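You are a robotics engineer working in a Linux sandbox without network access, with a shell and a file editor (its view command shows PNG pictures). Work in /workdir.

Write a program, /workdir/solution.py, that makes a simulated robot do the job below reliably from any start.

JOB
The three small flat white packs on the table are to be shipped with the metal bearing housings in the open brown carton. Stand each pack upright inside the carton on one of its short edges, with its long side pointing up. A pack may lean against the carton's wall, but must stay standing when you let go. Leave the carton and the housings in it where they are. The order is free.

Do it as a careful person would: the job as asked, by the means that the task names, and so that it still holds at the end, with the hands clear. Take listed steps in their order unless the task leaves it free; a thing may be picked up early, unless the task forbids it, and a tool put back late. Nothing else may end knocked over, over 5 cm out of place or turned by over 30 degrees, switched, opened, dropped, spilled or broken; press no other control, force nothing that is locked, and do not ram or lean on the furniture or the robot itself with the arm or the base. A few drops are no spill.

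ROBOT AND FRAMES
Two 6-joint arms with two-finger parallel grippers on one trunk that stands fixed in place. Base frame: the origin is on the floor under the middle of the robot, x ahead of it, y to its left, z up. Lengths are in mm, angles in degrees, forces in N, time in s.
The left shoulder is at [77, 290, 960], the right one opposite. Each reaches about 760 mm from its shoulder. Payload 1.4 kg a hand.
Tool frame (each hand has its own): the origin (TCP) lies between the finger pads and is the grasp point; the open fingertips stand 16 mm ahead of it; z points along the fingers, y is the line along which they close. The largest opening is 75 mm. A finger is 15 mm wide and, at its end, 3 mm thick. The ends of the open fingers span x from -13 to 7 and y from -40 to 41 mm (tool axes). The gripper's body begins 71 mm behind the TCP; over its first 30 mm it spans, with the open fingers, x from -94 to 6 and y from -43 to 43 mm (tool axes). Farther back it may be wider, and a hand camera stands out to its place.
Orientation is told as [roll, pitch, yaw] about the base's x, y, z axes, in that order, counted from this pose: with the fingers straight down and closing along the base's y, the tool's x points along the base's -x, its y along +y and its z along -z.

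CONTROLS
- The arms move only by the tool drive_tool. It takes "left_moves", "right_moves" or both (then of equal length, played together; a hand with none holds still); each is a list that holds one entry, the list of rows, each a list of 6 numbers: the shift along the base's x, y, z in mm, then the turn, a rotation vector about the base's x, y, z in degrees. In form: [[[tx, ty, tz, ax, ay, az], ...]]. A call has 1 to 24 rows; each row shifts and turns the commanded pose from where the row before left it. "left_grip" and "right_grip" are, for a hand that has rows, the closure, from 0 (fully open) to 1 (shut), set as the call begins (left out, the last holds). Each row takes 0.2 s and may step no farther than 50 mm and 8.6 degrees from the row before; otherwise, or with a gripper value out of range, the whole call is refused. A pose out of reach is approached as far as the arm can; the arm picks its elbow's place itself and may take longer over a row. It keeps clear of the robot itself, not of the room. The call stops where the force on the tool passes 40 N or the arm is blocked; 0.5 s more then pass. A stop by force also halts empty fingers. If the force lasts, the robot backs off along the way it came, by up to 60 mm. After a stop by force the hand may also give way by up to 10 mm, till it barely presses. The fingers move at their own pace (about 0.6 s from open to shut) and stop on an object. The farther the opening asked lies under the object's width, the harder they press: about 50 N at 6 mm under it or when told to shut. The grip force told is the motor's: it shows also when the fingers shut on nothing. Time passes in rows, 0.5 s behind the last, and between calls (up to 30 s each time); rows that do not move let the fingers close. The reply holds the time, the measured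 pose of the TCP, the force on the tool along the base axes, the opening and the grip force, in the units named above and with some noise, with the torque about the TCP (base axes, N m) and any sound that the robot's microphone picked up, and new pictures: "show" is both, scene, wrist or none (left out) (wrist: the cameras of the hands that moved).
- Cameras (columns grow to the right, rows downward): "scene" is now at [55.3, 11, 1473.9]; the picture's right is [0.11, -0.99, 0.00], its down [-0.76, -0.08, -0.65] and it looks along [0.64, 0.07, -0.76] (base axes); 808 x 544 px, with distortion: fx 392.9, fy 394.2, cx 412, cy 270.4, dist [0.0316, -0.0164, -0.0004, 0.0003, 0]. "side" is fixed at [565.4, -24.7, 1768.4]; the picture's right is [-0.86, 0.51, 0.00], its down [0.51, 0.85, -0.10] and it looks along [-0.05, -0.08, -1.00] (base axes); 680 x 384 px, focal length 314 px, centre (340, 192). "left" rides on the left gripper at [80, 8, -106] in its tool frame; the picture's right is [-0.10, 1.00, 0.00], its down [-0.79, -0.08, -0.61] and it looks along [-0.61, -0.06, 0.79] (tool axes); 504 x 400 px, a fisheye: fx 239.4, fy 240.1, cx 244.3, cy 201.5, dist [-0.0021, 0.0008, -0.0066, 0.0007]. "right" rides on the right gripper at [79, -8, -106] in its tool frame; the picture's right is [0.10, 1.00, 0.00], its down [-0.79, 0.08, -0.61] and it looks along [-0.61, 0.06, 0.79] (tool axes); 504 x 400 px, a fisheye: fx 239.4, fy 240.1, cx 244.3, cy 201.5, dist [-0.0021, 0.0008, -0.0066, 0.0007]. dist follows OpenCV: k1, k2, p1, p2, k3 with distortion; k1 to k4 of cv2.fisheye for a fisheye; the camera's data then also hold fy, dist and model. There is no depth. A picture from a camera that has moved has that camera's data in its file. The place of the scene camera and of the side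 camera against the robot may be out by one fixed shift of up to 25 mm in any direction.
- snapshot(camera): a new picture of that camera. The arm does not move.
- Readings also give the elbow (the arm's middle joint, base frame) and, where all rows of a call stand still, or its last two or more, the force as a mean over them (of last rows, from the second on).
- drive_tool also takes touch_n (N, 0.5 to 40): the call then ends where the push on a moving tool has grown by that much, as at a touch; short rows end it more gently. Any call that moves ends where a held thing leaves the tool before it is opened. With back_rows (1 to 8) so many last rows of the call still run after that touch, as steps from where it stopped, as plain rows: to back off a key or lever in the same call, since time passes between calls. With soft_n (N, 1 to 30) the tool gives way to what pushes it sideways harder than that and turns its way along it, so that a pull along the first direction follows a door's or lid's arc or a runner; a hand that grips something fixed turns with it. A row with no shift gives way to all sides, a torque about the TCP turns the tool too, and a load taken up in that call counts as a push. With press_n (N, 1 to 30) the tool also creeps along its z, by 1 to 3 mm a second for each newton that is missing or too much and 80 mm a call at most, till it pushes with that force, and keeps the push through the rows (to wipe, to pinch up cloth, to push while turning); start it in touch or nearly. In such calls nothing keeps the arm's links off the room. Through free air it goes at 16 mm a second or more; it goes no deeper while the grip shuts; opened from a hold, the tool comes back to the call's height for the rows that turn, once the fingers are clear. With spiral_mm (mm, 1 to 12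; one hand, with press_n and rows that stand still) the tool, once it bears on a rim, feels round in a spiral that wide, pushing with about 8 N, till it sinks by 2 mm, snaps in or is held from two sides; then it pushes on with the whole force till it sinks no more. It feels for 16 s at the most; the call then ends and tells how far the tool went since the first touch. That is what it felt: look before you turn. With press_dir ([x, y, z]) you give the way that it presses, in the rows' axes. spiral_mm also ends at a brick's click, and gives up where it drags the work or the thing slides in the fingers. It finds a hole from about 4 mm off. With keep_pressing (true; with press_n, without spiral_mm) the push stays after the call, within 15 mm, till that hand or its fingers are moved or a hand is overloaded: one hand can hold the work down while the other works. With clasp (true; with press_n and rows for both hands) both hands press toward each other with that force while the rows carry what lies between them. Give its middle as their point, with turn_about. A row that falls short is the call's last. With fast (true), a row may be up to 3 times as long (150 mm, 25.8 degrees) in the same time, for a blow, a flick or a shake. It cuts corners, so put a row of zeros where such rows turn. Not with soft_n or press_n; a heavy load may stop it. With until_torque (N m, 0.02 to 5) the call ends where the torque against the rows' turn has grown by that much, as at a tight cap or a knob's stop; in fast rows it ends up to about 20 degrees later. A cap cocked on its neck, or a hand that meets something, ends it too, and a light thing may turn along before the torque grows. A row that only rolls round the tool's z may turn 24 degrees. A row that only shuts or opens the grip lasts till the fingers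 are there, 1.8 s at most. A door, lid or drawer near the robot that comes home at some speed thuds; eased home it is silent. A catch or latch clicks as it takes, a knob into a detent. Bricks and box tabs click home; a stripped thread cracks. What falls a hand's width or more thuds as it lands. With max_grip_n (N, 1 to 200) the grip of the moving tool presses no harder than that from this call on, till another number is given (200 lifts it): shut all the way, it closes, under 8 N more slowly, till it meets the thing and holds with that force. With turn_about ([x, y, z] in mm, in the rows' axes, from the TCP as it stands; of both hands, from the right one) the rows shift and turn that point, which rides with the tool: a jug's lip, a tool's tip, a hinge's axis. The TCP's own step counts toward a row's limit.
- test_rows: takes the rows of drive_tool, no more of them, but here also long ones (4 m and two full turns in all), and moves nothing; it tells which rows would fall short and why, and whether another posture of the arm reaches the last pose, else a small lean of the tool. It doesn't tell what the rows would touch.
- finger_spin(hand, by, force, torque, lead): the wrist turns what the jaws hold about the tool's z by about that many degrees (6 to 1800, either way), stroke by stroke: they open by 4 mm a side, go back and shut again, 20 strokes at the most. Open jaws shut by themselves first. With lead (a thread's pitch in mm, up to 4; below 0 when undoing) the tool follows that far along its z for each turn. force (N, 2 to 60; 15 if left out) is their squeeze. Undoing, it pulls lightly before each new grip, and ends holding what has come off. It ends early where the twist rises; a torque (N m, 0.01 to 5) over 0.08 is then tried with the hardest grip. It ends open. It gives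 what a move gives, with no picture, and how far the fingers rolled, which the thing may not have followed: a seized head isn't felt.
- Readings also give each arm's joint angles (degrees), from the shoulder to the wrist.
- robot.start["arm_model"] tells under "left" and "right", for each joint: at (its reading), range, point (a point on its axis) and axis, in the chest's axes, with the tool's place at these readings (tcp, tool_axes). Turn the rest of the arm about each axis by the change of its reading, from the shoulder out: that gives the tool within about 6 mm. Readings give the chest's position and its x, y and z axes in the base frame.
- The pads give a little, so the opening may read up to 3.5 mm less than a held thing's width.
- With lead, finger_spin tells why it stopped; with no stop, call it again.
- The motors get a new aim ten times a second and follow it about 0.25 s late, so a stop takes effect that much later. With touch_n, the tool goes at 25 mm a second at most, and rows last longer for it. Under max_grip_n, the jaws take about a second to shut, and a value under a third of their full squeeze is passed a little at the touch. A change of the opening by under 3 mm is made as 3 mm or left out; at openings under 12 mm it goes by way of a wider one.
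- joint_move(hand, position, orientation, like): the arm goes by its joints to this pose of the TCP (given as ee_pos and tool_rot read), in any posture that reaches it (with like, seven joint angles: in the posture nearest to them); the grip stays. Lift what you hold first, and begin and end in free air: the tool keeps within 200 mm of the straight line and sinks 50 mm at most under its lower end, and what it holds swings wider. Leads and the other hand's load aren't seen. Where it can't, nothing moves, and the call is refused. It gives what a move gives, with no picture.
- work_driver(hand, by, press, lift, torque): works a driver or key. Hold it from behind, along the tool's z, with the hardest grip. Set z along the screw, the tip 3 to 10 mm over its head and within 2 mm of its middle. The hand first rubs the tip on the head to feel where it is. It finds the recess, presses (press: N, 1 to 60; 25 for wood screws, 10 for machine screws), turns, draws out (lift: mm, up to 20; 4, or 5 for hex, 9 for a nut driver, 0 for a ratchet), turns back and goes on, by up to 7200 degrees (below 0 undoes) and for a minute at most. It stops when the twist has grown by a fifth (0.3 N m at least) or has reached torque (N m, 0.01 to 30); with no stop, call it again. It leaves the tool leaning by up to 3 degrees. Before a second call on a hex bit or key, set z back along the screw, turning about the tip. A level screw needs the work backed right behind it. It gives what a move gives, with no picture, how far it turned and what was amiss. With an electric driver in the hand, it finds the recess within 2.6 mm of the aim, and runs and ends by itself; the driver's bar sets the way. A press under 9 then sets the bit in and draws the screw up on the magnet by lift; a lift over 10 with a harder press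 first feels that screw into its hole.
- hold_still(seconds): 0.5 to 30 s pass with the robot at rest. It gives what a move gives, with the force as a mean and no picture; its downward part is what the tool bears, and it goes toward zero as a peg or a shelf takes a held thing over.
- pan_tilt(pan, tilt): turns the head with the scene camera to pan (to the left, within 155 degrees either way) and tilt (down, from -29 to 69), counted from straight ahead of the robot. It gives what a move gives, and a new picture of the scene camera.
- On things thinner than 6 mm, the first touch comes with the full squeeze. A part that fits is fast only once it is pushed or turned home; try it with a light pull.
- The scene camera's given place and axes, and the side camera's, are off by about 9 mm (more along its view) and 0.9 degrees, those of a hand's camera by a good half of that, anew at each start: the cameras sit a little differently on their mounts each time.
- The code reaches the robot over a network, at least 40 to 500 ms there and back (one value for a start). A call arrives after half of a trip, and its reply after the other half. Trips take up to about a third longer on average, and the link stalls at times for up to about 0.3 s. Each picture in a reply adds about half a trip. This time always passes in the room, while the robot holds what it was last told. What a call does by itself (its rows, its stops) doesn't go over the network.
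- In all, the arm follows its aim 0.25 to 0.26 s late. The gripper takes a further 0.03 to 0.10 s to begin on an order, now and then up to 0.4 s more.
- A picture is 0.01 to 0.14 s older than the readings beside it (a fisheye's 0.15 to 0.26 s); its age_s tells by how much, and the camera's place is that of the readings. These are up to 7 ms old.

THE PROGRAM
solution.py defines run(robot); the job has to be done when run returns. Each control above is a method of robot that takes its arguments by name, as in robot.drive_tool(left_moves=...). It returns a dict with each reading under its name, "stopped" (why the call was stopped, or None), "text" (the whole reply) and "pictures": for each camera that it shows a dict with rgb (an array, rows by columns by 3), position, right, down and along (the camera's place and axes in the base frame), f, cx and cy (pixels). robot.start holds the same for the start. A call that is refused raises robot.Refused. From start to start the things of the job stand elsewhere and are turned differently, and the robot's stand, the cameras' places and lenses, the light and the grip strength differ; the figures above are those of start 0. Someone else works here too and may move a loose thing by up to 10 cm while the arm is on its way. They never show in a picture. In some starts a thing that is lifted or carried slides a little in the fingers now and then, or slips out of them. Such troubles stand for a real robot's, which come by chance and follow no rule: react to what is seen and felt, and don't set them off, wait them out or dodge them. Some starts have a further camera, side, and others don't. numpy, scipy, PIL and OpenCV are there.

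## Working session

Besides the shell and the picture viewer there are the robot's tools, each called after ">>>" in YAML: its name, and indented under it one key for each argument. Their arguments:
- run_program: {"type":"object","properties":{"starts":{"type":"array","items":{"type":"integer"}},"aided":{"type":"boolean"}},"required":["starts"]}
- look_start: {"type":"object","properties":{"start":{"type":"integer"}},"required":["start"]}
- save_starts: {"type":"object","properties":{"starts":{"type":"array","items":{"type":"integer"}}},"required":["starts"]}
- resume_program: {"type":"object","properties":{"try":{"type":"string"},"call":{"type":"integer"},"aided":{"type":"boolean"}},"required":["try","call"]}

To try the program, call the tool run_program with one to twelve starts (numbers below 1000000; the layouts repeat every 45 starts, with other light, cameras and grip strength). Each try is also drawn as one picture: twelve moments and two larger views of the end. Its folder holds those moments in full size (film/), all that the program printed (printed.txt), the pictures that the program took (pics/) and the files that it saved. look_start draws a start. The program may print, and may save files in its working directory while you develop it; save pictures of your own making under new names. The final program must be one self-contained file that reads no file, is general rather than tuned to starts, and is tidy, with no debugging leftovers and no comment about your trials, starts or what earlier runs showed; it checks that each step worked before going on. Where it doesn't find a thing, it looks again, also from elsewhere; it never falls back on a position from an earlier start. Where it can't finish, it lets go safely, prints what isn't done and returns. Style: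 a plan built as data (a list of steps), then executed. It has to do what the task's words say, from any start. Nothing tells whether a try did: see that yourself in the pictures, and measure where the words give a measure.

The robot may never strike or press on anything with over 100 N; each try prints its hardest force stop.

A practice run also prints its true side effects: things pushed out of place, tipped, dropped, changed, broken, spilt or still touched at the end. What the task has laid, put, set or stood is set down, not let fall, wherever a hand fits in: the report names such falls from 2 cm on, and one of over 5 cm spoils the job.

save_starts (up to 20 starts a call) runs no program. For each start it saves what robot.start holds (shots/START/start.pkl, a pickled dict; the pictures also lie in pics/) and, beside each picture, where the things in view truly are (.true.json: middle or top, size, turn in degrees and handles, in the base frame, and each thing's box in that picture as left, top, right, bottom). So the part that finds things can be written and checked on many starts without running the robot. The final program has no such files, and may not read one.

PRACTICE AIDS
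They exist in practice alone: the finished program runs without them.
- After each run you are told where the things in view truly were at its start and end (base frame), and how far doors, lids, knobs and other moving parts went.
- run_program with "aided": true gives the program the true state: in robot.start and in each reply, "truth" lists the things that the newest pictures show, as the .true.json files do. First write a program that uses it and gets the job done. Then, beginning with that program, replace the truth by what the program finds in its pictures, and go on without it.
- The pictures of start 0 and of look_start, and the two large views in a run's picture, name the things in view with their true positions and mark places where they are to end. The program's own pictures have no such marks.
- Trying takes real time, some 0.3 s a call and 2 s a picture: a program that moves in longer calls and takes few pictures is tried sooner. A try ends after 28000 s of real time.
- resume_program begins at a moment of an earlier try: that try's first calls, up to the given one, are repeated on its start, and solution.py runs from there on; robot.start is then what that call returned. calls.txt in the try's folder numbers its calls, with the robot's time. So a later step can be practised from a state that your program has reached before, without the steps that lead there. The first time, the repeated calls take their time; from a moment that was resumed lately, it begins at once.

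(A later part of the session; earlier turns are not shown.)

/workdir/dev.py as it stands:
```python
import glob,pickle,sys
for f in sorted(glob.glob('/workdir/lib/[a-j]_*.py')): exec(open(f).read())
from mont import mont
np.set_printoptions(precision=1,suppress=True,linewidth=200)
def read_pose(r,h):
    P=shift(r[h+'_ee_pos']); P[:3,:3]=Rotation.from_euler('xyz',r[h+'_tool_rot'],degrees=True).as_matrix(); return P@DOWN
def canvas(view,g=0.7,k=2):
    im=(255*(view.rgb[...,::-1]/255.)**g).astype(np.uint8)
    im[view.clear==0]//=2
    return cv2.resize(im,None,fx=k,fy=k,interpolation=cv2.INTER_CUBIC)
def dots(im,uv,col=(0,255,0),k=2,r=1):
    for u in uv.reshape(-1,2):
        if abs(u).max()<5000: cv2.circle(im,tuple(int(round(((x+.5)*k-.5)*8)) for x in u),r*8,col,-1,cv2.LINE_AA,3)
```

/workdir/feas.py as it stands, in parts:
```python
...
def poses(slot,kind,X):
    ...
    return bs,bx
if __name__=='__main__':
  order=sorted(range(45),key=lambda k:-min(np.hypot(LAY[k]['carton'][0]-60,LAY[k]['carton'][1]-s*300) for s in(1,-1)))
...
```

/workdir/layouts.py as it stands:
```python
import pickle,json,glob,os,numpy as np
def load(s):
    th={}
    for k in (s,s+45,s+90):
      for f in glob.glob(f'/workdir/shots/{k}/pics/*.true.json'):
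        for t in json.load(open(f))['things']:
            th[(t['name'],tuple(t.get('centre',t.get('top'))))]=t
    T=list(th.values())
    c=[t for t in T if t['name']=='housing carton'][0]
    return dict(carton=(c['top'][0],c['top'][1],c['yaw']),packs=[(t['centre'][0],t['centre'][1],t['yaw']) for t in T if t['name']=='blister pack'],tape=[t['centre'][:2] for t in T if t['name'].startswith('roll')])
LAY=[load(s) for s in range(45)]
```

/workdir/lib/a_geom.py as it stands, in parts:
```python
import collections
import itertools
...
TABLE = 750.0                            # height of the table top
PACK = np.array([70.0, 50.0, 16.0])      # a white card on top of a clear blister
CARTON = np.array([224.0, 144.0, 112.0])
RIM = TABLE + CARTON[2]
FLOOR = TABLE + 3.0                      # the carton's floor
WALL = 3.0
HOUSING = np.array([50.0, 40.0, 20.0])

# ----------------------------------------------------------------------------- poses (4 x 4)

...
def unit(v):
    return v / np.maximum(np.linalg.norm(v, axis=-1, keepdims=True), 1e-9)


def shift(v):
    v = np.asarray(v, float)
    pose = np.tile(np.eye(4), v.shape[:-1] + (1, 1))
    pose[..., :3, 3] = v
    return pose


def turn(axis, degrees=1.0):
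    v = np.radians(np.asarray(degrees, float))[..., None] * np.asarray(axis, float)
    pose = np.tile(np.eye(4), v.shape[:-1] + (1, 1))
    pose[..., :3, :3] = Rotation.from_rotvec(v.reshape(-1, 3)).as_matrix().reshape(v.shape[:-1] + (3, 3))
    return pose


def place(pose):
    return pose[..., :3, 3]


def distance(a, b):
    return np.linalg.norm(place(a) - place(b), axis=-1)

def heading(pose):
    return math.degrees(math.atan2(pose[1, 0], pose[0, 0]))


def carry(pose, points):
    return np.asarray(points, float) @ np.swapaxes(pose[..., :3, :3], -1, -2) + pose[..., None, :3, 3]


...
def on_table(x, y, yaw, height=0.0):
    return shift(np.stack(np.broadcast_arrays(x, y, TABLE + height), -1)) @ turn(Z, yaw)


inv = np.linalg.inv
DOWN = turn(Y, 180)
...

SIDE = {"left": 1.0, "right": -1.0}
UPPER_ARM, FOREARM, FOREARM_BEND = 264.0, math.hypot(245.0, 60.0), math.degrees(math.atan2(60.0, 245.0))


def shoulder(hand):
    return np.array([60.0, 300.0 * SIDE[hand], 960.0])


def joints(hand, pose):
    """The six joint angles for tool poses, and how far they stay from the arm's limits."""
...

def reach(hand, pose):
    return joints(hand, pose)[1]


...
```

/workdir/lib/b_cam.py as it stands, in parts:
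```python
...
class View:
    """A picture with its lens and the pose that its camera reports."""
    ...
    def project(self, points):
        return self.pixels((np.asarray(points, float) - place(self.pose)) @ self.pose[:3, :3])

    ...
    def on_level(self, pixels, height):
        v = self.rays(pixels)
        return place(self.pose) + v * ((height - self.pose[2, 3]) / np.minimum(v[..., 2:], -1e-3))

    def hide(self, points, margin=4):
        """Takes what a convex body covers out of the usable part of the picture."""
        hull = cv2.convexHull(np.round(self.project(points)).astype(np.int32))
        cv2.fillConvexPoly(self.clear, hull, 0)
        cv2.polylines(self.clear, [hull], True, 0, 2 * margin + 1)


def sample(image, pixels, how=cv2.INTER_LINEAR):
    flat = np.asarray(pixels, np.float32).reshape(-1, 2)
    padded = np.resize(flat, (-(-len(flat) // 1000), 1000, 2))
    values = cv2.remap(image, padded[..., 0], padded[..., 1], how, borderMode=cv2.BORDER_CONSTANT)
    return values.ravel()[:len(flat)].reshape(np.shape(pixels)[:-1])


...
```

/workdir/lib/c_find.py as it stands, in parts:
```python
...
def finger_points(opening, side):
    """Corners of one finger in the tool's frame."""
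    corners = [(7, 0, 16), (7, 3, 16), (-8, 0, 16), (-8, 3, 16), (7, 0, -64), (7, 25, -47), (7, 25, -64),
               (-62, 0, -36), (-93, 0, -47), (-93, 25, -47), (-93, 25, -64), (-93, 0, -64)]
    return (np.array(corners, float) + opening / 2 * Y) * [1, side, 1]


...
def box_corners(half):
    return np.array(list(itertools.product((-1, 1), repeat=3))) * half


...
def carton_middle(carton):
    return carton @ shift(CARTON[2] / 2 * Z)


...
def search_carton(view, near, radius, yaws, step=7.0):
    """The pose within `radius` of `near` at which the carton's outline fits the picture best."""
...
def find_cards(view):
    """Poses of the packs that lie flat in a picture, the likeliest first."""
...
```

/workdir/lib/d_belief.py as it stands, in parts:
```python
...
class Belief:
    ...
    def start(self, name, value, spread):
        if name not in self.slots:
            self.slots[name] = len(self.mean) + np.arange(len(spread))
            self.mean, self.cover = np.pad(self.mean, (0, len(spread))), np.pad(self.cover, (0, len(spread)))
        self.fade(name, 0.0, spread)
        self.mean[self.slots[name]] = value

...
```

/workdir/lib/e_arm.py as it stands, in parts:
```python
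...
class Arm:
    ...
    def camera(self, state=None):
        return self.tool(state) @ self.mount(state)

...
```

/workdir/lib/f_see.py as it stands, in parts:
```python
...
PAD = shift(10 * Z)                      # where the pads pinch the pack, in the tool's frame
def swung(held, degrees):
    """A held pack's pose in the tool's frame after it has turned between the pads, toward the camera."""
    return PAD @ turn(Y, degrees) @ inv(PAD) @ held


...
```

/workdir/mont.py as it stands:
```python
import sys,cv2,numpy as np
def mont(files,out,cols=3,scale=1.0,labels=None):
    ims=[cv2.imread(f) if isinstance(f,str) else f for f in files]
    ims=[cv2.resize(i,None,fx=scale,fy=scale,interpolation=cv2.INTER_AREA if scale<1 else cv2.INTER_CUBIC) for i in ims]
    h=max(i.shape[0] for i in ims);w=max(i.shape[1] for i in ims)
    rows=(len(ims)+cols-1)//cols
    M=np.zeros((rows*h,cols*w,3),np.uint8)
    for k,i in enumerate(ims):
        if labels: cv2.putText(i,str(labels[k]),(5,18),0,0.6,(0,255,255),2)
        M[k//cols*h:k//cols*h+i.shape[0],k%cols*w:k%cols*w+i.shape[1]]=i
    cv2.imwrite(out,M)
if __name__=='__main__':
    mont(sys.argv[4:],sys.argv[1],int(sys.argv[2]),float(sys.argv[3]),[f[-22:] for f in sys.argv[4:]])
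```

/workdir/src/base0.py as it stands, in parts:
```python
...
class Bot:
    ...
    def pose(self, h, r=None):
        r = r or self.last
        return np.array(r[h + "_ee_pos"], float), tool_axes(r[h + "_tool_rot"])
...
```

```bash
cd /workdir && cat > lib/g_room.py <<'EOF'


# ----------------------------------------------------------------------------- room for the hand

Block = collections.namedtuple("Block", "pose half rounding shell", defaults=(0.0, 0.0))


@functools.lru_cache
def hand_spheres(opening):
    """Centres and radii of spheres that cover the edges of the fingers, the gripper, its camera and the wrist."""
    corners = finger_points(opening, 1)
    edges = {(0, 4): 17, (1, 5): 14, (2, 7): 6, (3, 9): 9, (7, 8): 3, (9, 10): 2, (5, 9): 7, (6, 10): 7, (1, 3): 2}
    finger = np.concatenate([np.linspace(corners[a], corners[b], count) for (a, b), count in edges.items()])
    parts = [(finger, 0), (finger * [1, -1, 1], 0), (np.linspace((-94, -43, -64), (-94, 43, -64), 5), 0),
             (np.array(list(itertools.product((-94, -44, 6), (-43, 0, 43), (-76, -101)))), 0),
             (np.linspace((-44, 0, -100), (-44, 0, -170), 4), 35), (np.linspace((0, 0, -116), (70, 0, -116), 5), 12),
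             (np.array([(84, -6, -115), (84, 6, -115)]), 16)]
    return np.concatenate([p for p, _ in parts]), np.concatenate([np.full(len(p), float(r)) for p, r in parts])


def gap(poses, points, block):
    """Distance from a block of points that ride on the poses. A block may be rounded, or a shell with no top."""
    x, y, z = np.moveaxis(abs(carry(inv(block.pose) @ poses, points)) - block.half, -1, 0)
    flat = np.hypot(np.maximum(x, 0), np.maximum(y, 0)) + np.minimum(np.maximum(x, y), 0) - block.rounding
    if block.shell:
        flat = abs(flat + block.shell / 2) - block.shell / 2
    return np.hypot(np.maximum(flat, 0), np.maximum(z, 0)) + np.minimum(np.maximum(flat, z), 0)


def room(tools, opening, blocks):
    """The least distance between the hand and the blocks, for each tool pose."""
    centres, radii = hand_spheres(round(opening))
    return np.min([(gap(tools, centres, block) - radii).min(-1) for block in blocks], axis=0)


PACK_POINTS = np.array(list(itertools.product(np.linspace(-1, 1, 7), (-1, 0, 1), (-1, 1)))) * PACK / 2


def pack_room(packs, blocks):
    return np.min([gap(packs, PACK_POINTS, block).min(-1) for block in blocks], axis=0)


def pack_block(pack):
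    return Block(pack, PACK / 2)


def carton_block(carton, shell=0.0):
    return Block(carton_middle(carton), CARTON / 2, 0.0, shell)


TABLE_BLOCK = Block(shift([0, 0, TABLE / 2]), np.array([2000, 2000, TABLE / 2]))


class Choices(types.SimpleNamespace):
    """Candidates for a move: one array for each of its measures."""

    def __getitem__(self, which):
        return Choices(**{name: values[which] for name, values in vars(self).items()})

    def __len__(self):
        return len(next(iter(vars(self).values())))

    def times(self, **ranges):
        """Each candidate with every combination of further measures."""
        which, *grids = np.meshgrid(np.arange(len(self)), *ranges.values(), indexing="ij")
        return Choices(**vars(self[which.ravel()]), **{name: grid.ravel() for name, grid in zip(ranges, grids)})


def choices(**ranges):
    return Choices(cost=np.zeros(1)).times(**ranges)
EOF
sed -i 's/^import collections$/import collections\nimport functools/' lib/a_geom.py
cat > t11.py <<'EOF'
from dev import *
from layouts import LAY
import time
PINCH=np.array([-27.,0,4])
def vec(x,y,z): return np.stack(np.broadcast_arrays(x,y,z),-1).astype(float)
def held_at(b): return PAD@turn(Y,-90-np.asarray(b,float))@shift(-PINCH)
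def wall_frame(C,wall,along): return C@turn(Z,90*wall)@shift(vec(WALL-np.where(wall%2,CARTON[1],CARTON[0])/2,along,FLOOR-TABLE))
def put(T,inner,target): return shift(place(target)-place(T@inner))@T
HEEL=shift([35,0,-8])
def low(h,C,o,off,up,H):
    W=wall_frame(C,o.wall,o.along); g=np.radians(o.tip)
    T=W@turn(X,o.tip)@turn(Y,-o.lean)@DOWN; f=(up-o.drop)/(126-o.drop); side=-25*np.sign(g)*(1-np.cos(g))
    if hasattr(o,'arch'):
        T=turn(np.cross(unit(place(W)-shoulder(h)),Z)*(f*o.arch)[:,None])@T; side=side-o.slope*(up-o.drop)*np.tan(g)
    return put(T,H@HEEL,W@shift(vec(off,side,up+25*abs(np.sin(g)))))
def slots(h,C,need=6):
    wb=[carton_block(C,WALL)]
    o=choices(wall=range(4),along=np.arange(-80,81,8),tip=np.arange(-30,31,6),lean=np.arange(-4,37,4),sway=(10,14,18,22),drop=(0,9,17,28))
    o=o[(o.wall%2==1)|(abs(o.along)<41)]
    o.cost=(o.tip/10)**2+(o.lean/20)**2+((o.sway-10)/3)**2+(o.drop/7)**2
    H=held_at(-o.lean-o.sway); T=low(h,C,o,0,o.drop,H); k=reach(h,T)>need; o,H,T=o[k],H[k],T[k]
    if not len(o): return o
    k=room(T,58,wb)>3; o,H=o[k],H[k]
    if not len(o): return o
    k=room(low(h,C,o,-4,o.drop+10,H),50,wb)>2; o=o[k]
    o=o[np.lexsort((o.cost,o.along,o.wall))]; key=o.wall*1000+o.along; o=o[np.arange(len(o))-np.searchsorted(key,key)<12]
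    if not len(o): return o
    o=o.times(arch=(0,10,20,30,40),slope=(0,.5,1),inward=(12,28)); H=held_at(-o.lean-o.sway); o.cost=o.cost+o.arch/40+o.inward/100
    T=np.array([low(h,C,o,off,up,H) for off,up in ((o.inward,126),(o.inward*.7,100),(o.inward*.4,75),(3,50),(-4,32))])
    k=reach(h,T).min(0)>need; o,H,T=o[k],H[k],T[:,k]
    if not len(o): return o
    k=(room(T[1:],50,wb).min(0)>2)&(pack_room((T@H)[:3],wb).min(0)>4); o=o[k]
    o=o[np.lexsort((o.cost,o.along,o.wall))]; key=o.wall*1000+o.along; return o[np.unique(key,return_index=True)[1]]
if __name__=='__main__':
  for k in map(int,sys.argv[1:]):
    l=LAY[k]; C=on_table(*l['carton']); s=f'{k} {[int(v) for v in l["carton"]]}'; t=time.time()
    for h in SIDE:
        o=slots(h,C); s+='\n   '+h[0]
        for w in range(4):
            s+=' '
            for a in np.arange(-80,81,8) if w%2 else np.arange(-40,41,8):
                j=np.nonzero((o.wall==w)&(o.along==a))[0]
                s+='.' if not len(j) else '0123456789abcdefghijklmnopqrstuvwxyz'[int(o.cost[j[0]]/2)]
    print(s,round(time.time()-t,1))
EOF
time python t11.py 0 6 7 13 16 20 30 31 35 40 10 11 26 38 17
```

```text
0 [642, -32, -19]
   l iddaaaaad.4 ..........c.........1 ........... 1.........c7.........
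   r 0..ha9aa364 ...g996646463aa9ad..1 ........... ..................... 1.3
6 [642, 24, 92]
   l ........... ..................... 1.......b7c .......ihhhdddaaadd52
   r d.......... ..................... ........... 46.hdhhh............. 0.8
7 [623, 28, -23]
   l 25442224452 ....44442224149.....0 ........... 0.....94142224444....
   r 1......eb79 .......ljbaadddaad.41 ........... ..................... 1.6
13 [625, 22, -89]
   l 1......ba53 ...jiha99aa66a5798.51 ........... .....................
   r ........... 25.daddddhhh......... c9c.......1 ..................... 1.0
16 [638, -90, -167]
   l ........... .4................... .........4. .....................
   r ........... 0.....941122224444... 14111111122 ..44442222111498....0 1.4
20 [576, -65, 123]
   l ........... .........ea64444..... 14744444333 ...9444432232499....0
   r 211499....0 ..................... 0....810111 221111111110000001121 1.8
30 [635, -21, -15]
   l ddaaa99aa62 ........47c.........1 ........... 1.......b6c744.......
   r 0..d995a364 ...g966444463a59ad..0 ........... ..................... 1.3
31 [637, -31, -147]
   l ........... 46.hdhhh............. d.......... .....................
   r ........... 0.....9ba4224444..... 55444224762 ......444224a.......0 1.2
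35 [599, -54, 172]
   l ........... 1....aia35344446g.... 66655794.41 .....................
   r ........... ..................... 0.110000001 444332211110000021..0 1.6
40 [596, -9, -123]
   l 1.........c 5.aaaaaaaaaaaaaaaaad8 c.........1 .....................
   r ........... 0..a34201111222344446 111110114.0 ..................... 1.6
10 [578, -23, 32]
   l 222499....0 ..................... ........... 14742442333366669999i
   r 11000000011 44422221111000113...0 ........... 0...38100011112222444 2.3
11 [568, -21, 20]
   l 11212134..0 ..................... ........... 0..121111112223344446
   r 01000000000 44222211110000003...0 ........... 0...30000001111222244 2.3
26 [556, 11, -11]
   l 00000000010 43222211110000004.... ........... 0..100000000111122223
   r 0.411000000 4433221111000000014.0 ........... ..................... 2.3
38 [566, -7, -149]
   l ........... 0.4110111122223333466 1111278...0 .....................
   r ........... 0...30100011112222444 11000000011 44422221111000103...0 2.3
17 [358, -24, 17]
   l 00000000000 ..................... ........... 000000000000000000000
   r 00000000000 000000000000000000000 ........... 433321111100000013147 3.2
real	0m26.492s
user	0m22.196s
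sys	0m4.467s
```

```bash
cd /workdir && cat > t12.py <<'EOF'
from dev import *
ims=[]
for s in map(int,sys.argv[1:]):
    st=pickle.load(open(f'shots/{s}/start.pkl','rb')); v=View(st['pictures']['scene'])
    gx,gy=np.meshgrid(np.arange(950,100,-3.),np.arange(600,-700,-3.),indexing='ij')
    uv=v.project(np.stack([gx,gy,gx*0+750],-1))
    ims.append(np.stack([sample(np.ascontiguousarray(v.rgb[...,c]),uv) for c in (2,1,0)],-1).astype(np.uint8))
mont(ims,'v/a.png',3,1.0,sys.argv[1:])
EOF
python t12.py 16 6 4 23 22 47 90 91 38
```

```text
(no output)
```

View /workdir/v/a.png

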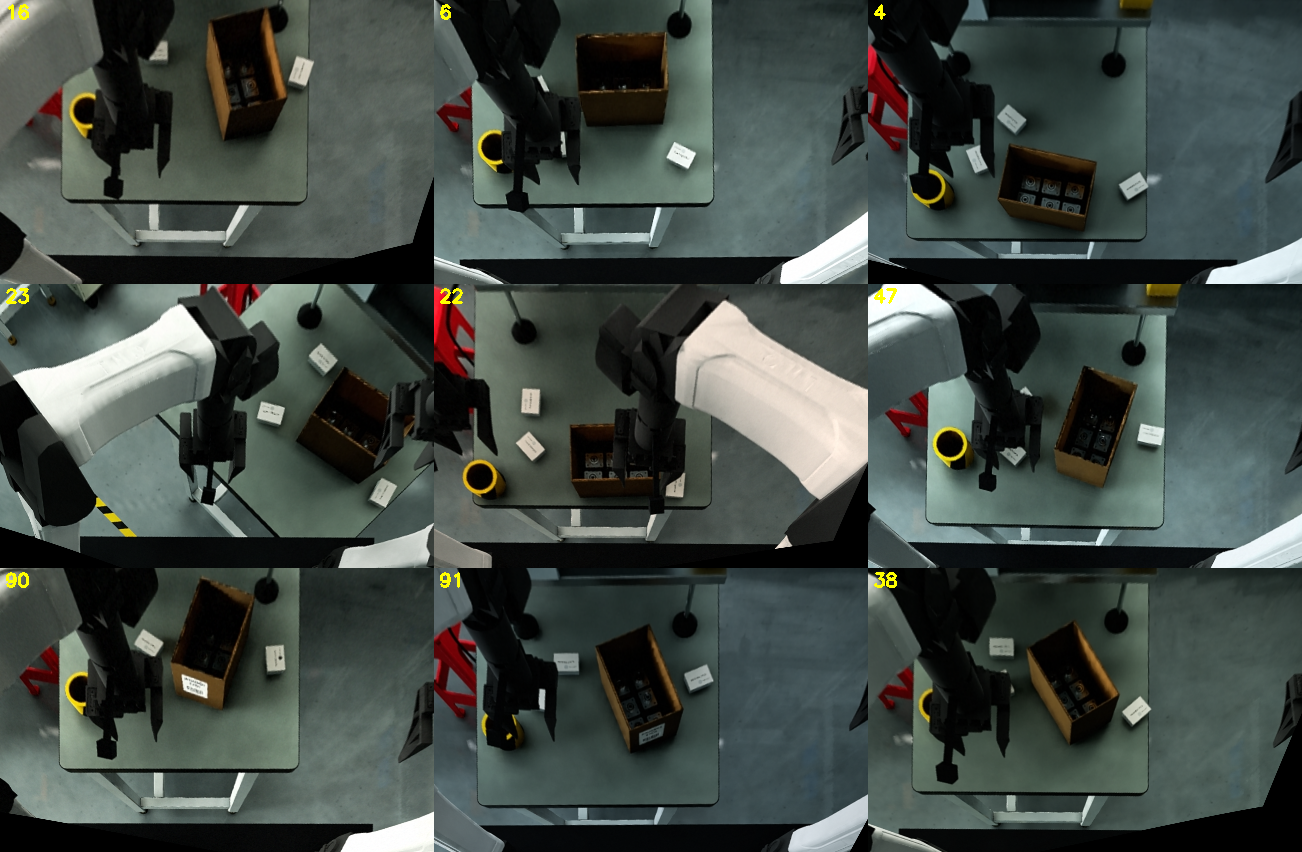

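```bash
cd /workdir && cat > t13.py <<'EOF'
from dev import *
ims=[]
for run,idx in (('012_start107',(0,1,2,20)),('013_start11',(0,1,2)),('015_start10',(0,1))):
    L=pickle.load(open(f'runs/{run}/log.pkl','rb'))
    for i in idx:
        l=L[i]; v=View(l['pic']); v.pose=l['cam']
        gy,gx=np.meshgrid(np.arange(80,-80,-.6),np.arange(-120,120,.6),indexing='ij')
        uv=v.project(carry(l['carton'],np.stack([gx,gy,gx*0+23],-1).reshape(-1,3))).reshape(gx.shape+(2,))
        im=np.stack([sample(np.ascontiguousarray(v.rgb[...,c]),uv) for c in (2,1,0)],-1)
        print(run,i,place(inv(l['carton'])@l['cam']),np.percentile(im[30:-30,30:-30,0],[10,30,50,70,90]))
        im=(255*(im/255)**.5).astype(np.uint8); cv2.rectangle(im,(18,18),(381,248),(0,255,0),1); ims.append(im)
mont(ims,'v/a.png',3,1.0)
EOF
python t13.py
```

```text
012_start107 0 [-72.2 149.2 321.6] [ 0.3  1.9 13.7 40.4 45.1]
012_start107 1 [ -1.3 164.  271. ] [ 0.3  1.8 12.9 42.  44.2]
012_start107 2 [-71.1  96.5 307.1] [ 0.2  1.3  5.2 25.2 43.2]
012_start107 20 [-17.2  87.8 249. ] [ 0.4  1.8  8.  28.  53.3]
013_start11 0 [-160.7  211.   328.7] [ 0.2  2.9 17.9 41.8 45. ]
013_start11 1 [-73.6 200.8 282.1] [ 0.6  5.9 37.1 43.8 46.2]
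013_start11 2 [-184.4  191.5  303. ] [ 0.6  7.  38.8 46.4 48.8]
015_start10 0 [-238.1    4.6  337.8] [ 0.2  1.1  2.2  7.9 31.2]
015_start10 1 [-179.7  -55.6  279.9] [ 0.3  1.2  2.5 11.3 47.8]
```

View /workdir/v/a.png

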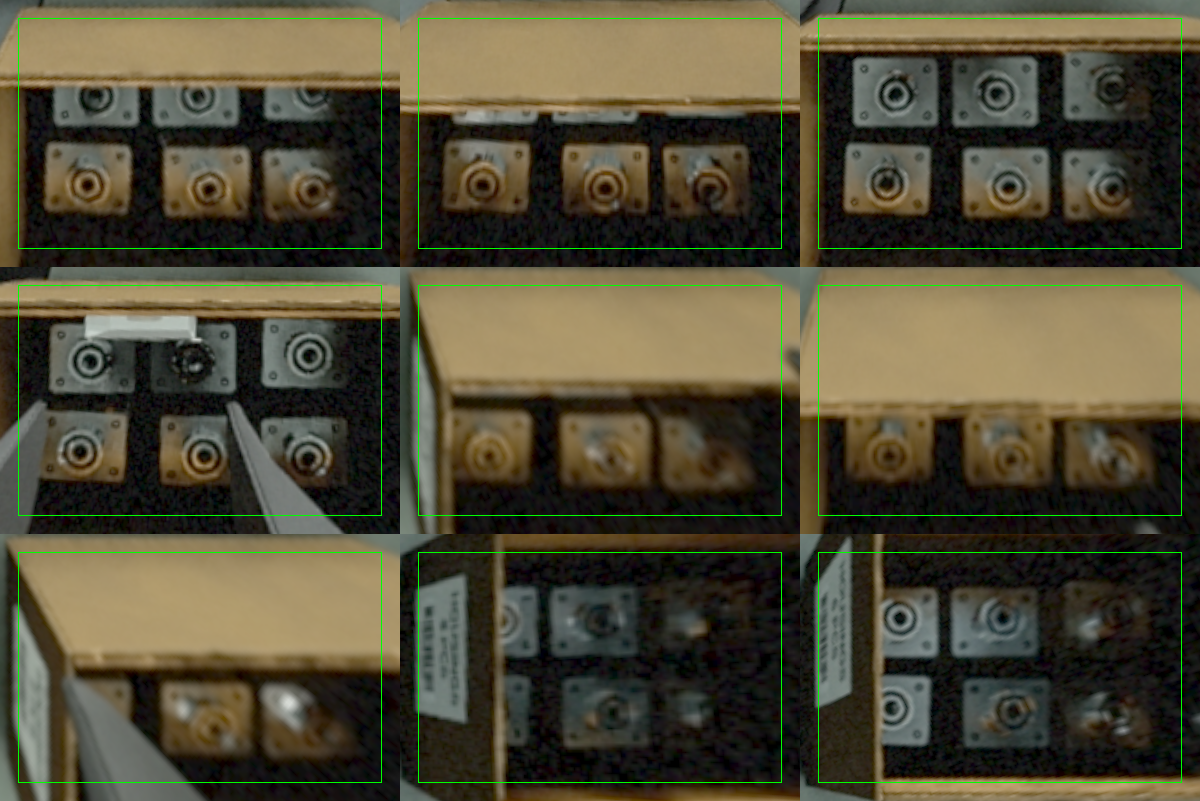

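```bash
cd /workdir && python - <<'EOF'
s=open('lib/a_geom.py').read()
old=s[s.index('def turn(axis'):s.index('def place(pose)')]
new='''def turn(axis, degrees=1.0):
    v = np.radians(np.asarray(degrees, float))[..., None] * np.asarray(axis, float)
    angle = np.linalg.norm(v, axis=-1)[..., None, None]
    cross = np.zeros(v.shape[:-1] + (4, 4))
    cross[..., [2, 0, 1], [1, 2, 0]], cross[..., [1, 2, 0], [2, 0, 1]] = v, -v
    return np.eye(4) + np.sinc(angle / np.pi) * cross + np.sinc(angle / 2 / np.pi) ** 2 / 2 * cross @ cross


def vector(x, y, z):
    return np.stack(np.broadcast_arrays(x, y, z), -1)


'''
s=s.replace(old,new)
s=s.replace("shift(np.stack(np.broadcast_arrays(x, y, TABLE + height), -1))","shift(vector(x, y, TABLE + height))")
s=s.replace('''def reach(hand, pose):''','''def bearing(hand, pose):
    """The direction in which a place lies from the shoulder."""
    way = place(pose) - shoulder(hand)
    return np.degrees(np.arctan2(way[..., 1], way[..., 0]))


def reach(hand, pose):''')
s=s.replace('''SIDE = {"left": 1.0, "right": -1.0}
''','''SIDE = {"left": 1.0, "right": -1.0}
OTHER = {"left": "right", "right": "left"}
''')
open('lib/a_geom.py','w').write(s)
EOF
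cat > lib/h_plan.py <<'EOF'


# ----------------------------------------------------------------------------- choosing the moves

PINCH = np.array([-27.0, 0.0, 4.0])      # where the pads take a pack, in its own frame; x runs on to its foot
HEEL, TOE = shift([35, 0, -8]), shift([35, 0, 8])
FINGERTIP = shift([7, 0, 16])
LET_GO = 59.0                            # the opening at which a pack is let go in the carton
OVER_RIM = RIM - FLOOR + 17


def held_at(swing):
    """A held pack's pose in the tool's frame, with its foot swung that far off the tool's z, away from the camera."""
    return PAD @ turn(Y, -90 - swing) @ shift(-PINCH)


def swing_of(held):
    return math.degrees(math.atan2(-held[0, 0], held[2, 0]))


def put(tool, part, target):
    """The tool, shifted so that a part that it carries lies at the target."""
    return shift(place(target) - place(tool @ part)) @ tool


def wall_frame(carton, wall, along):
    """A place at the inner foot of one of the four walls; x points into the carton."""
    depth = np.where(wall % 2, CARTON[1], CARTON[0]) / 2 - WALL
    return carton @ turn(Z, 90 * wall) @ shift(vector(-depth, along, FLOOR - TABLE))


def sift(options, hand, way, *needs):
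    """Keeps the options whose way is in reach and meets each need: stages, opening, blocks and least room."""
    way = np.array(way)
    spare = reach(hand, way).min(0)
    keep = spare > 3.5
    for stages, opening, blocks, least in needs:
        keep[keep] = room(way[stages][:, keep], opening, blocks).min(0) > least
    options = options[keep]
    options.cost = options.cost + np.maximum(14 - spare[keep], 0) ** 2 / 16
    return options


ALL = np.s_[:]


def grip_way(pack, o):
    """From hovering to the grip across the pack's width, near one end."""
    tool = pack @ turn(Z, o.end) @ shift(PINCH) @ turn(X, o.lean) @ turn(Y, -o.tilt) @ DOWN @ inv(PAD)
    return [shift(up * Z) @ tool @ shift(-back * Z) for up, back in ((50, 45), (18, 40), (10, 18), (0, 0))]


def grips(options, hand, pack_of, blocks, tilts, leans=(0,)):
    """The options with a grip added. The more the tool is tilted, the less the pack has to swing later."""
    o = options.times(end=(0, 180), tilt=tilts, lean=leans)
    o.cost = o.cost + ((44 - o.tilt) / 8) ** 2 + abs(o.lean) / 2
    way = grip_way(pack_of(o), o)
    return sift(o, hand, way + [shift(30 * Z) @ way[-1]], (np.s_[:1], 75, blocks, 16), (np.s_[1:], 75, blocks, 7))


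def plan_grip(hand, pack, blocks):
    return grips(choices(), hand, lambda o: pack, blocks, np.arange(12, 49, 4), (-4, 0, 4)).cheapest()


def drag_way(hand, pack, move, o):
    """From hovering to the shut fingers' tips on the pack, along the move and up again."""
    tool = turn(Z, bearing(hand, pack) + o.aside) @ turn(Y, -o.tilt) @ turn(Z, o.roll) @ DOWN
    return [put(tool, FINGERTIP, shift(share * move + (PACK[2] / 2 + up) * Z) @ pack)
            for share, up in ((0, 45), (0, 0), (0.33, 0), (0.67, 0), (1, 0), (1, 45))]


def plan_drag(hand, pack, blocks, table):
    """A move that draws the pack to where the hand can grip it, and a way to press on it meanwhile."""
    def move_of(o):
        return place(turn(Z, o.toward) @ shift(vector(o.length, 0, 0)))

    o = choices(length=np.arange(20, 241, 15), toward=np.arange(0, 360, 15))
    o.cost = 7 + o.length / 30
    sweep = np.array([shift(share * move_of(o)) @ pack for share in np.linspace(0.15, 1, 7)])
    least = min(pack_room(pack, blocks), 14)
    o = o[(pack_room(sweep, blocks).min(0) > least - 1) & (table.margin(sweep[-1]) > min(table.margin(pack), 45) - 1)]
    o = grips(o, hand, lambda o: shift(move_of(o)) @ pack, blocks, (28, 36, 44))
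    for target in o.cheapest_of(o.length * 360 + o.toward).in_order()[:25]:
        for presser in (hand, OTHER[hand]):
            press = choices(aside=(-30, -15, 0, 15, 30), tilt=np.arange(4, 59, 6), roll=(-90, -60, -30, 0, 30, 60, 90))
            press = press[press.tilt <= 36 + abs(press.roll) / 4]
            press.cost = (press.tilt / 20) ** 2 + abs(press.roll) / 60 + abs(press.aside) / 30
            press = sift(press, presser, drag_way(presser, pack, move_of(target), press), (ALL, 0, blocks, 14))
            if len(press):
                return types.SimpleNamespace(cost=target.cost, move=move_of(target), hand=presser,
                                             press=press.cheapest())
    return None


def plan_handover(giver, tilt, taker, blocks, table):
    """A place on the table at which one hand can lay a pack down and a hand can grip it well."""
    def pack_of(o):
        return on_table(o.x, o.y, o.yaw, PACK[2] / 2)

    o = choices(x=np.arange(280, 700, 30), y=np.arange(-600, 601, 30), yaw=np.arange(0, 360, 15))
    o = o[table.margin(pack_of(o)) > 60]
    o = o[pack_room(pack_of(o), blocks) > 25]
    o = sift(o, giver, grip_way(pack_of(o), types.SimpleNamespace(end=0, lean=0, tilt=tilt)), (ALL, 75, blocks, 16))
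    o.cost = o.cost + np.maximum(100 - table.margin(pack_of(o)), 0) / 20
    best = grips(o, taker, pack_of, blocks, (28, 36, 44)).cheapest()
    return best and types.SimpleNamespace(cost=best.cost, pack=pack_of(best))


def pivot_way(carton, held, swing, o):
    """Leads the pack's foot against the outside of a wall, till the pack has turned to `swing` between the pads.

    The foot rises a little all the while, so that the wall never pushes along the pack."""
    frame = wall_frame(carton, o.wall, o.along) @ shift([-WALL, 0, RIM - FLOOR]) @ turn(X, o.tip)
    way = []
    for share, clear, depth in ((0, 28, 20), (0, 10, 42), (0, 0, 42), (0.25, 0, 36), (0.5, 0, 31), (0.75, 0, 27),
                                (1, 0, 25), (1, 14, 20), (1, 22, -20)):
        tilt = (1 - share) * o.tilt + share * (o.extra - swing)
        part = swung(held, share * (swing_of(held) - swing)) @ TOE
        way.append(put(frame @ turn(Y, -tilt) @ DOWN, part, frame @ shift([-clear, 0, -depth])))
    return way


def plan_pivot(hand, carton, held, swing, blocks):
    o = choices(wall=range(4), along=np.arange(-72, 73, 24), tip=np.arange(-48, 49, 12), tilt=np.arange(-24, 61, 8),
                extra=(0, 12, 24))
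    rise = swing_of(held) + o.tilt
    o.cost = (np.maximum(rise - 40, 0) / 10) ** 2 + (o.tip / 24) ** 2 + o.extra / 10 + abs(o.along) / 72
    o = o[((o.wall % 2 == 1) | (abs(o.along) < 30)) & (rise < 78) & (rise >= o.extra) & (o.extra - swing < 62)]
    o = o[reach(hand, pivot_way(carton, held, swing, o)[-1]) > 3.5]
    way = pivot_way(carton, held, swing, o)
    o.cost = o.cost + abs(joints(hand, way[0])[0][..., 5]) / 60
    others = blocks + [TABLE_BLOCK]
    o = sift(o, hand, way, (np.s_[::2], 50, [carton_block(carton)], 7), (np.s_[::4], 50, others, 20))
    return o[pack_room(np.array(pivot_way(carton, held, swing, o))[:2] @ held, others).min(0) > 12].cheapest()


def slot_swing(o):
    """The swing at which the pack leans off the wall by `sway` while the tool leans toward it by `lean`."""
    return -o.lean - o.sway


def slot_pose(hand, carton, o, held, off, up):
    """The tool, with the pack's heel `off` from the wall and its lowest corner `up` over the floor."""
    frame, tip, rise = wall_frame(carton, o.wall, o.along), np.radians(o.tip), up - o.drop
    outward = np.cross(unit(place(frame) - shoulder(hand)), Z)
    tool = turn(outward, o.arch * rise / (OVER_RIM - o.drop)) @ frame @ turn(X, o.tip) @ turn(Y, -o.lean) @ DOWN
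    side = -PACK[1] / 2 * np.sign(tip) * (1 - np.cos(tip)) - o.slope * rise * np.tan(tip)
    return put(tool, held @ HEEL, frame @ shift(vector(off, side, up + PACK[1] / 2 * abs(np.sin(tip)))))


def slot_way(hand, carton, o, held):
    """Over the rim, down with the foot along the wall into the gap beside the housings, off the wall, and out."""
    stages = ((o.inward, OVER_RIM), (0.7 * o.inward, 100), (0.4 * o.inward, 75), (3, 52), (-4, 34),
              (-4, np.maximum(o.drop, 11)), (0, o.drop))
    way = [slot_pose(hand, carton, o, held, off, up) for off, up in stages]
    return way + [way[-1] @ shift(-35 * Z)]


def standing_pose(carton, o):
    return wall_frame(carton, o.wall, o.along) @ shift([12, 0, PACK[0] / 2]) @ turn(Y, 90)


def find_slots(hand, carton):
    """For each place along the walls, the gentlest way for the hand to stand a pack there."""
    walls = [Block(carton_middle(carton), CARTON / 2 + [20, 20, 0], 0.0, WALL + 20)]
    o = choices(wall=range(4), along=np.arange(-72, 73, 6), tip=np.arange(-30, 31, 6), lean=np.arange(-4, 37, 4),
                sway=(11, 15, 19, 23), drop=(0, 9, 16, 28))
    o.cost = (o.tip / 10) ** 2 + (o.lean / 20) ** 2 + ((o.sway - 11) / 3) ** 2 + (o.drop / 7) ** 2
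    o = o[(o.wall % 2 == 1) | (abs(o.along) < 40)].times(arch=(0,), slope=(0,))
    o = o[reach(hand, slot_pose(hand, carton, o, held_at(slot_swing(o)), 0, o.drop)) > 3.5]
    o = o.cheapest_of(o.wall * 1000 + o.along, 300)
    held = held_at(slot_swing(o))
    way = [slot_pose(hand, carton, o, held, off, up) for off, up in ((0, o.drop), (-4, np.maximum(o.drop, 11)))]
    o = sift(o, hand, way, (np.s_[:1], LET_GO, walls, 3.5), (np.s_[1:], 50, walls, 2))
    o = o.cheapest_of(o.wall * 1000 + o.along, 12).times(arch=(0, 10, 20, 30, 40), slope=(0, 0.5, 1), inward=(14, 28))
    o.cost = o.cost + o.arch / 40 + o.inward / 100
    o = o[reach(hand, np.array(slot_way(hand, carton, o, held_at(slot_swing(o))))).min(0) > 3.5]
    o = o.cheapest_of(o.wall * 1000 + o.along, 60)
    held = held_at(slot_swing(o))
    way = np.array(slot_way(hand, carton, o, held))
    clear = np.minimum(room(way[[1, 2, 3, 4]], 50, walls).min(0) + 2, pack_room(way[:3] @ held, walls).min(0))
    o.cost = o.cost + np.maximum(10 - clear, 0) / 4
    o = o[clear > 4]
    return o.cheapest_of(o.wall * 1000 + o.along).times(hand=(hand,))
EOF
python - <<'EOF'
s=open('/workdir/lib/g_room.py').read()
old=s[s.index('    def times('):s.index('def choices(')]
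new='''    def times(self, **ranges):
        """Each candidate with every combination of further measures."""
        which, *grids = np.meshgrid(np.arange(len(self)), *ranges.values(), indexing="ij")
        return Choices(**{**vars(self[which.ravel()]), **{name: grid.ravel() for name, grid in zip(ranges, grids)}})

    def cheapest_of(self, group, count=1):
        """The cheapest few in each group."""
        order = np.lexsort((self.cost, group))
        return self[order[np.arange(len(order)) - np.searchsorted(group[order], group[order]) < count]]

    def in_order(self):
        return [types.SimpleNamespace(**vars(self[i])) for i in np.argsort(self.cost)]

    def cheapest(self):
        return self[[self.cost.argmin()]].in_order()[0] if len(self) else None


'''
open('/workdir/lib/g_room.py','w').write(s.replace(old,new))
EOF
cat > t11.py <<'EOF'
from dev import *
from layouts import LAY
import time
for k in map(int,sys.argv[1:]):
    l=LAY[k]; C=on_table(*l['carton']); s=f'{k} {[int(v) for v in l["carton"]]}'; t=time.time()
    for h in SIDE:
        o=find_slots(h,C); s+='\n   '+h[0]
        for w in range(4):
            s+=' '
            for a in np.arange(-72,73,6) if w%2 else np.arange(-36,37,6):
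                j=np.nonzero((o.wall==w)&(o.along==a))[0]
                s+='.' if not len(j) else '0123456789abcdefghijklmnopqrstuvwxyz'[int(o.cost[j[0]]/2)]
    print(s,round(time.time()-t,1))
EOF
python -c "
from dev import *
v=np.random.randn(5,3)*50; print(abs(turn(v)[:,:3,:3]-Rotation.from_rotvec(np.radians(v)).as_matrix()).max(), turn(X,np.zeros(0)).shape)"; time python t11.py 0 6 7 13 16 20 30 31 35 40 17
```

```text
2.220446049250313e-16 (0, 4, 4)
0 [642, -32, -19]
   l gdddcccccc... ............f............ ............. ............da7..........
   r ........bb898 ..onfeba76777887ba....... ............. ......................... 1.1
6 [642, 24, 92]
   l ............. ......................... ..........cec .......mlkkhgffedccbbd...
   r ............. ......................... ............. ........m................ 0.9
7 [623, 28, -23]
   l 55444444455.. ...7654444333346aa....... ............. .......9a5433334444557...
   r ........egdec ......onmmghgfgfeeddc.... ............. ......................... 1.2
13 [625, 22, -89]
   l ........cdbb7 .nmlkkhgfe.abcbb.b...a... ............. .........................
   r ............. ....ccd.ffghkklm......... hfe.......... ......................... 1.0
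16 [638, -90, -167]
   l ............. ......................... ............. .........................
   r ............. .....b.9942333334444456.. 4433322222233 .7554444333332249........ 1.2
20 [576, -65, 123]
   l ............. ........ged765666667..... ....775554567 ..f7654444333445da.......
   r 32299.b...... ......................... .......433111 2222221111111111111111122 1.3
30 [635, -21, -15]
   l ebbbb........ .........768d............ ............. ..........c9a8556f.......
   r ........ab788 ..ngeb8765656777ba....... ............. ......................... 1.0
31 [637, -31, -147]
   l ............. .....l..lm............... ............. .........................
   r ............. .......bc8b4444444568.... ..766666687.. .....765444544b..c....... 1.0
35 [599, -54, 172]
   l ............. .......ab79655545568f.... bb9a9...a.... ........g................
   r ............. ......................... ..34111011111 4443333332221111111154... 1.1
40 [596, -9, -123]
   l ............. ......................... ..d.......... .........................
   r ............. .....46212222333333444456 22212123466.. ......................... 1.0
17 [358, -24, 17]
   l 0000000000000 ......................... ............. 0000000000000000000000000
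   r 0000000000000 0000000000000000000000000 ............. 5444443333333222222222233 1.8
real	0m13.010s
user	0m12.058s
sys	0m1.112s
```

```bash
cd /workdir && cat >> lib/c_find.py <<'EOF'


def blobs(mask, least):
    """The outlines of a mask's patches, the largest first."""
    mask = cv2.morphologyEx(mask.astype(np.uint8), cv2.MORPH_CLOSE, np.ones((5, 5), np.uint8))
    contours = cv2.findContours(mask, cv2.RETR_EXTERNAL, cv2.CHAIN_APPROX_NONE)[0]
    return [c[:, 0] for c in sorted(contours, key=cv2.contourArea, reverse=True) if cv2.contourArea(c) > least]


def within_reach(point):
    return point[0] > 120 and math.hypot(*point[:2]) < 950


def find_carton(view):
    """The carton's pose, from the brown patch that its outline fits best, or None."""
    red, green, blue = np.moveaxis(cv2.GaussianBlur(view.rgb, (0, 0), 1.2), -1, 0)
    brown = (red > 1.15 * green + 2) & (green > 1.2 * blue + 1) & (red < 3 * green)
    middles = [view.on_level(cv2.minAreaRect(blob)[0], TABLE + CARTON[2] / 2) for blob in blobs(brown, 200)]
    found = [search_carton(view, middle, 84, np.arange(0, 180, 6)) for middle in middles[:4] if within_reach(middle)]
    score, carton = max(found, key=lambda f: f[0], default=(0, None))
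    return carton if score > 5 else None


def find_rolls(view):
    """Places and radii of the yellow rolls of tape."""
    red, green, blue = np.moveaxis(view.rgb, -1, 0)
    yellow = (np.minimum(red, green) - blue > 35) & (green > 2 * blue) & (red < 1.5 * green) & (view.clear > 0)
    circles = [cv2.minAreaRect(view.on_level(blob, TABLE + 30)[:, :2].astype(np.float32)) for blob in blobs(yellow, 150)]
    return [(middle, np.clip(min(sides) / 2, 48, 70)) for middle, sides, _ in circles if within_reach(middle)]


def find_housings(view, carton):
    """Middles, in the carton's frame, of the housings whose plates show against its dark floor."""
    half = (CARTON[:2] / 2 - WALL).astype(int)
    points = vector(*np.mgrid[-half[0]:half[0] + 1, -half[1]:half[1] + 1], PLATE)
    light = np.log(sample(cv2.GaussianBlur(view.rgb.mean(2), (0, 0), 0.7), view.project(carry(carton, points))) + 5)
    shown = shows(view, view.pose, carton, carry(carton, points.reshape(-1, 3))).reshape(light.shape)
    x, y = abs(np.mgrid[-30:31, -25:26]) - HOUSING[:2, None, None] / 2
    inner, outer = [((low < np.maximum(x, y)) & (np.maximum(x, y) <= high)) * 1.0 for low, high in ((-5, -1), (0, 4))]

    def ring_sum(image, ring):
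        return cv2.filter2D(image * 1.0, -1, ring, borderType=cv2.BORDER_CONSTANT) / ring.sum()

    seen = [ring_sum(shown, ring) for ring in (inner, outer)]
    score = ring_sum(light * shown, inner) / (seen[0] + 1e-6) - ring_sum(light * shown, outer) / (seen[1] + 1e-6)
    score *= np.minimum(*seen) > 0.7
    peaks = (score > 0.3) & (score >= cv2.dilate(score, np.ones((71, 61), np.uint8)))
    return list(points[peaks][:, :2])


def shows(view, cameras, carton, points):
    """Which points show from each camera pose: clear of the gripper, and not behind the carton's walls."""
    pixels = view.pixels(carry(inv(cameras), points))
    points, eye = carry(inv(carton), points), place(inv(carton) @ cameras)[..., None, :]
    at_rim = points + (eye - points) * (CARTON[2] - points[:, 2:]) / (eye[..., 2:] - points[:, 2:])
    inside = [(abs(p[..., :2]) < CARTON[:2] / 2 - WALL + 0.5).all(-1) for p in (points, at_rim)]
    return (sample(view.clear, pixels, cv2.INTER_NEAREST) > 0) & (inside[0] == inside[1])


class Table:
    """The table top, as the even patch of one tint round the carton."""

    CELL, CORNER = 5.0, np.array([100.0, -850.0])

    def __init__(self, view, carton):
        points = vector(*np.mgrid[:170, :320] * self.CELL + self.CORNER[:, None, None], TABLE)
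        pixels = view.project(points)
        soft = np.log(cv2.GaussianBlur(view.rgb, (0, 0), 0.8) + 10)
        light, tint = sample(soft[..., 1], pixels), sample(soft[..., 1] - soft[..., 2], pixels)
        even = cv2.morphologyEx(light, cv2.MORPH_GRADIENT, np.ones((3, 3), np.uint8)) < 0.11
        even &= sample(view.clear, pixels, cv2.INTER_NEAREST) > 0
        near = even & (abs(carry(inv(carton), points))[..., :2] < CARTON[:2] / 2 + 70).all(-1)
        tint = cv2.blur(tint, (3, 3))
        even &= abs(tint - np.median(tint[near] if near.any() else 0)) < 0.04
        patches = cv2.connectedComponents(cv2.erode(even.astype(np.uint8), np.ones((3, 3), np.uint8)))[1]
        self.top = (patches == np.bincount(patches[near & (patches > 0)], minlength=2)[1:].argmax() + 1).astype(np.uint8)
        self.include(carry(carton, box_corners(CARTON / 2)))

    def include(self, points):
        """Adds what lies between points that are known to be on the table."""
        cells = np.round((np.asarray(points)[:, :2] - self.CORNER) / self.CELL).astype(np.int32)[:, ::-1]
        cv2.fillConvexPoly(self.top, cv2.convexHull(np.ascontiguousarray(cells)), 1)
        self.top = cv2.morphologyEx(self.top, cv2.MORPH_CLOSE, np.ones((25, 25), np.uint8), borderValue=0)
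        inward, outward = (cv2.distanceTransform(mask, cv2.DIST_L2, 5) for mask in (self.top, 1 - self.top))
        self.margins = (inward - outward) * self.CELL

    def margin(self, poses):
        """How far places lie within the table's edge."""
        return sample(self.margins, ((place(poses)[..., :2] - self.CORNER) / self.CELL)[..., ::-1])
EOF
python - <<'EOF'
s=open('/workdir/lib/a_geom.py').read()
s=s.replace("HOUSING = np.array([50.0, 40.0, 20.0])\n","HOUSING = np.array([50.0, 40.0, 20.0])\nPLATE = 11.0                             # height of a housing's base plate over the table\n")
open('/workdir/lib/a_geom.py','w').write(s)
s=open('/workdir/lib/b_cam.py').read()
s=s.replace('''    padded = np.resize(flat, (-(-len(flat) // 1000), 1000, 2))''','''    padded = np.resize(flat, (len(flat) // 1000 + 1, 1000, 2))''')
open('/workdir/lib/b_cam.py','w').write(s)
EOF
cat > t12.py <<'EOF'
from dev import *
from layouts import LAY
import time
ims=[]
for s in map(int,sys.argv[1:]):
    st=pickle.load(open(f'shots/{s}/start.pkl','rb')); v=View(st['pictures']['scene']); t=time.time()
    C=find_carton(v); l=LAY[s%45]
    if C is None: print(s,'none'); continue
    v.hide(carry(carton_middle(C),box_corners(CARTON/2)),2)
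    tb=Table(v,C); cards=find_cards(v); rolls=find_rolls(v)
    print(s,place(C)[:2]-l['carton'][:2],(heading(C)-l['carton'][2]+90)%180-90,'cards',[(int(min(np.hypot(*(place(c)[:2]-p[:2])) for p in l['packs'])),int(tb.margin(c))) for c in cards],'rolls',[(np.round(m),round(r)) for m,r in rolls],l['tape'],round(time.time()-t,1))
    gx,gy=np.meshgrid(np.arange(950,100,-5.),np.arange(700,-800,-5.),indexing='ij')
    P=np.stack([gx,gy,gx*0+750],-1); uv=v.project(P)
    im=np.stack([sample(np.ascontiguousarray(v.rgb[...,c]),uv) for c in (2,1,0)],-1).astype(np.uint8)
    m=tb.margin(shift(P)); im[abs(m)<6]=(0,255,0); ims.append(im)
mont(ims,'v/a.png',5,1.0,sys.argv[1:])
EOF
python t12.py $(seq 0 29)
```

```text
0 [7.5 9.1] 1.0 cards [(12, 63)] rolls [(array([549., 362.]), 48)] [[541.0, 325.0]] 0.4
1 [ 22.1 -10.3] 2.0 cards [(21, -53), (34, -62)] rolls [(array([458., 356.]), 48)] [[448.0, 375.0]] 0.5
2 [  7.5 -16.3] 0.0 cards [(15, -20), (19, -62)] rolls [(array([466., 323.]), 48)] [[448.0, 325.0]] 0.4
3 [-4.5 17.6] 4.0 cards [(10, -172), (11, -42)] rolls [(array([336., 443.]), 48)] [[355.0, 431.0]] 0.6
4 [-3.3 14.3] -1.0 cards [(7, 27), (10, -47), (16, -118)] rolls [(array([369., 392.]), 48)] [] 0.7
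5 [  5.1 -14.2] 0.9999999999999858 cards [(11, -62), (12, -88)] rolls [(array([434., 348.]), 48)] [[444.0, 375.0]] 0.3
6 [5.  7.9] -2.0 cards [(3, 87)] rolls [(array([480., 414.]), 48)] [[478.0, 375.0]] 0.4
7 [28.6 -2.1] -1.0 cards [(29, -38), (33, -115)] rolls [(array([506., 419.]), 48)] [[492.0, 375.0]] 0.3
8 [-7.7 -0.5] 0.0 cards [(10, -68), (10, -38), (783, 0)] rolls [] [] 0.4
9 [8.8 8.6] 0.9999999999999858 cards [(16, -82), (9, -96)] rolls [(array([503., 400.]), 50)] [[484.0, 375.0]] 0.4
10 [20.4  5.1] -2.0 cards [(16, -66)] rolls [(array([448., 400.]), 48)] [[431.0, 375.0]] 0.4
11 [36.2  3.4] -2.0 cards [(36, -46), (43, -170), (32, -63)] rolls [] [[565.0, 375.0]] 0.3
12 [4.9 7.5] 2.0 cards [(14, 47), (8, -65)] rolls [] [[450.0, 375.0]] 0.3
13 [25.8 11.6] -1.0 cards [(24, -47), (29, -52)] rolls [(array([476., 461.]), 48)] [[460.0, 425.0]] 0.4
14 [20.   0.2] -3.0 cards [(21, -76), (20, 36)] rolls [(array([467., 334.]), 48)] [[441.0, 325.0]] 0.5
15 [ 3.3 -1.7] 2.0 cards [(11, -60), (6, -5), (110, 22)] rolls [(array([406., 486.]), 56)] [[405.0, 473.0]] 0.4
16 [ 30.4 -33.6] -1.0 cards [(42, -73)] rolls [(array([584., 343.]), 48)] [[559.0, 325.0]] 0.3
17 [ 9.9 -4.7] -5.0 cards [(20, 40), (16, -59)] rolls [(array([295., 342.]), 52)] [[273.0, 325.0]] 0.5
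18 [13.2  8.8] 0.0 cards [(12, -64), (10, -30)] rolls [(array([500., 389.]), 50)] [[482.0, 375.0]] 0.4
19 [4.7 1.9] 4.0 cards [(6, -22)] rolls [(array([356., 349.]), 48)] [[350.0, 325.0]] 0.4
20 [-4.  -3.7] 3.0 cards [(8, -33)] rolls [(array([408., 338.]), 50)] [[411.0, 325.0]] 0.4
21 [-2.3  6.7] -2.0 cards [(8, 39), (11, 136), (9, 37)] rolls [(array([413., 429.]), 48)] [[434.0, 425.0]] 0.4
22 [-4.8  6.1] -2.0 cards [(14, 67), (12, 114)] rolls [(array([360., 442.]), 52)] [[355.0, 418.0]] 0.4
23 [  7.  -14.4] -2.0 cards [(17, -52), (18, -47), (20, -120)] rolls [(array([198., 208.]), 48), (array([242., 251.]), 48), (array([281., 290.]), 48)] [] 0.5
24 [ -4. -15.] 2.0 cards [(16, 66), (10, -55)] rolls [(array([476., 325.]), 48), (array([449., 383.]), 48)] [[472.0, 375.0]] 0.4
25 [-3.7  4.3] 0.0 cards [(5, -18), (4, -78)] rolls [(array([346., 388.]), 51)] [[340.0, 375.0]] 0.7
26 [-8.4  2.5] 5.0 cards [(10, -56), (2, -41)] rolls [] [[549.0, 375.0]] 0.3
27 [18.3 22.9] 4.0 cards [(27, 44)] rolls [(array([532., 365.]), 50)] [[507.0, 325.0]] 0.4
28 [-0.6 -0.8] -2.0 cards [(9, -90), (4, -13), (6, -103)] rolls [(array([308., 442.]), 50)] [] 0.5
29 [-6.7  0.9] 0.0 cards [(9, -111), (6, 88)] rolls [(array([336., 446.]), 50)] [[340.0, 425.0]] 0.6
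```

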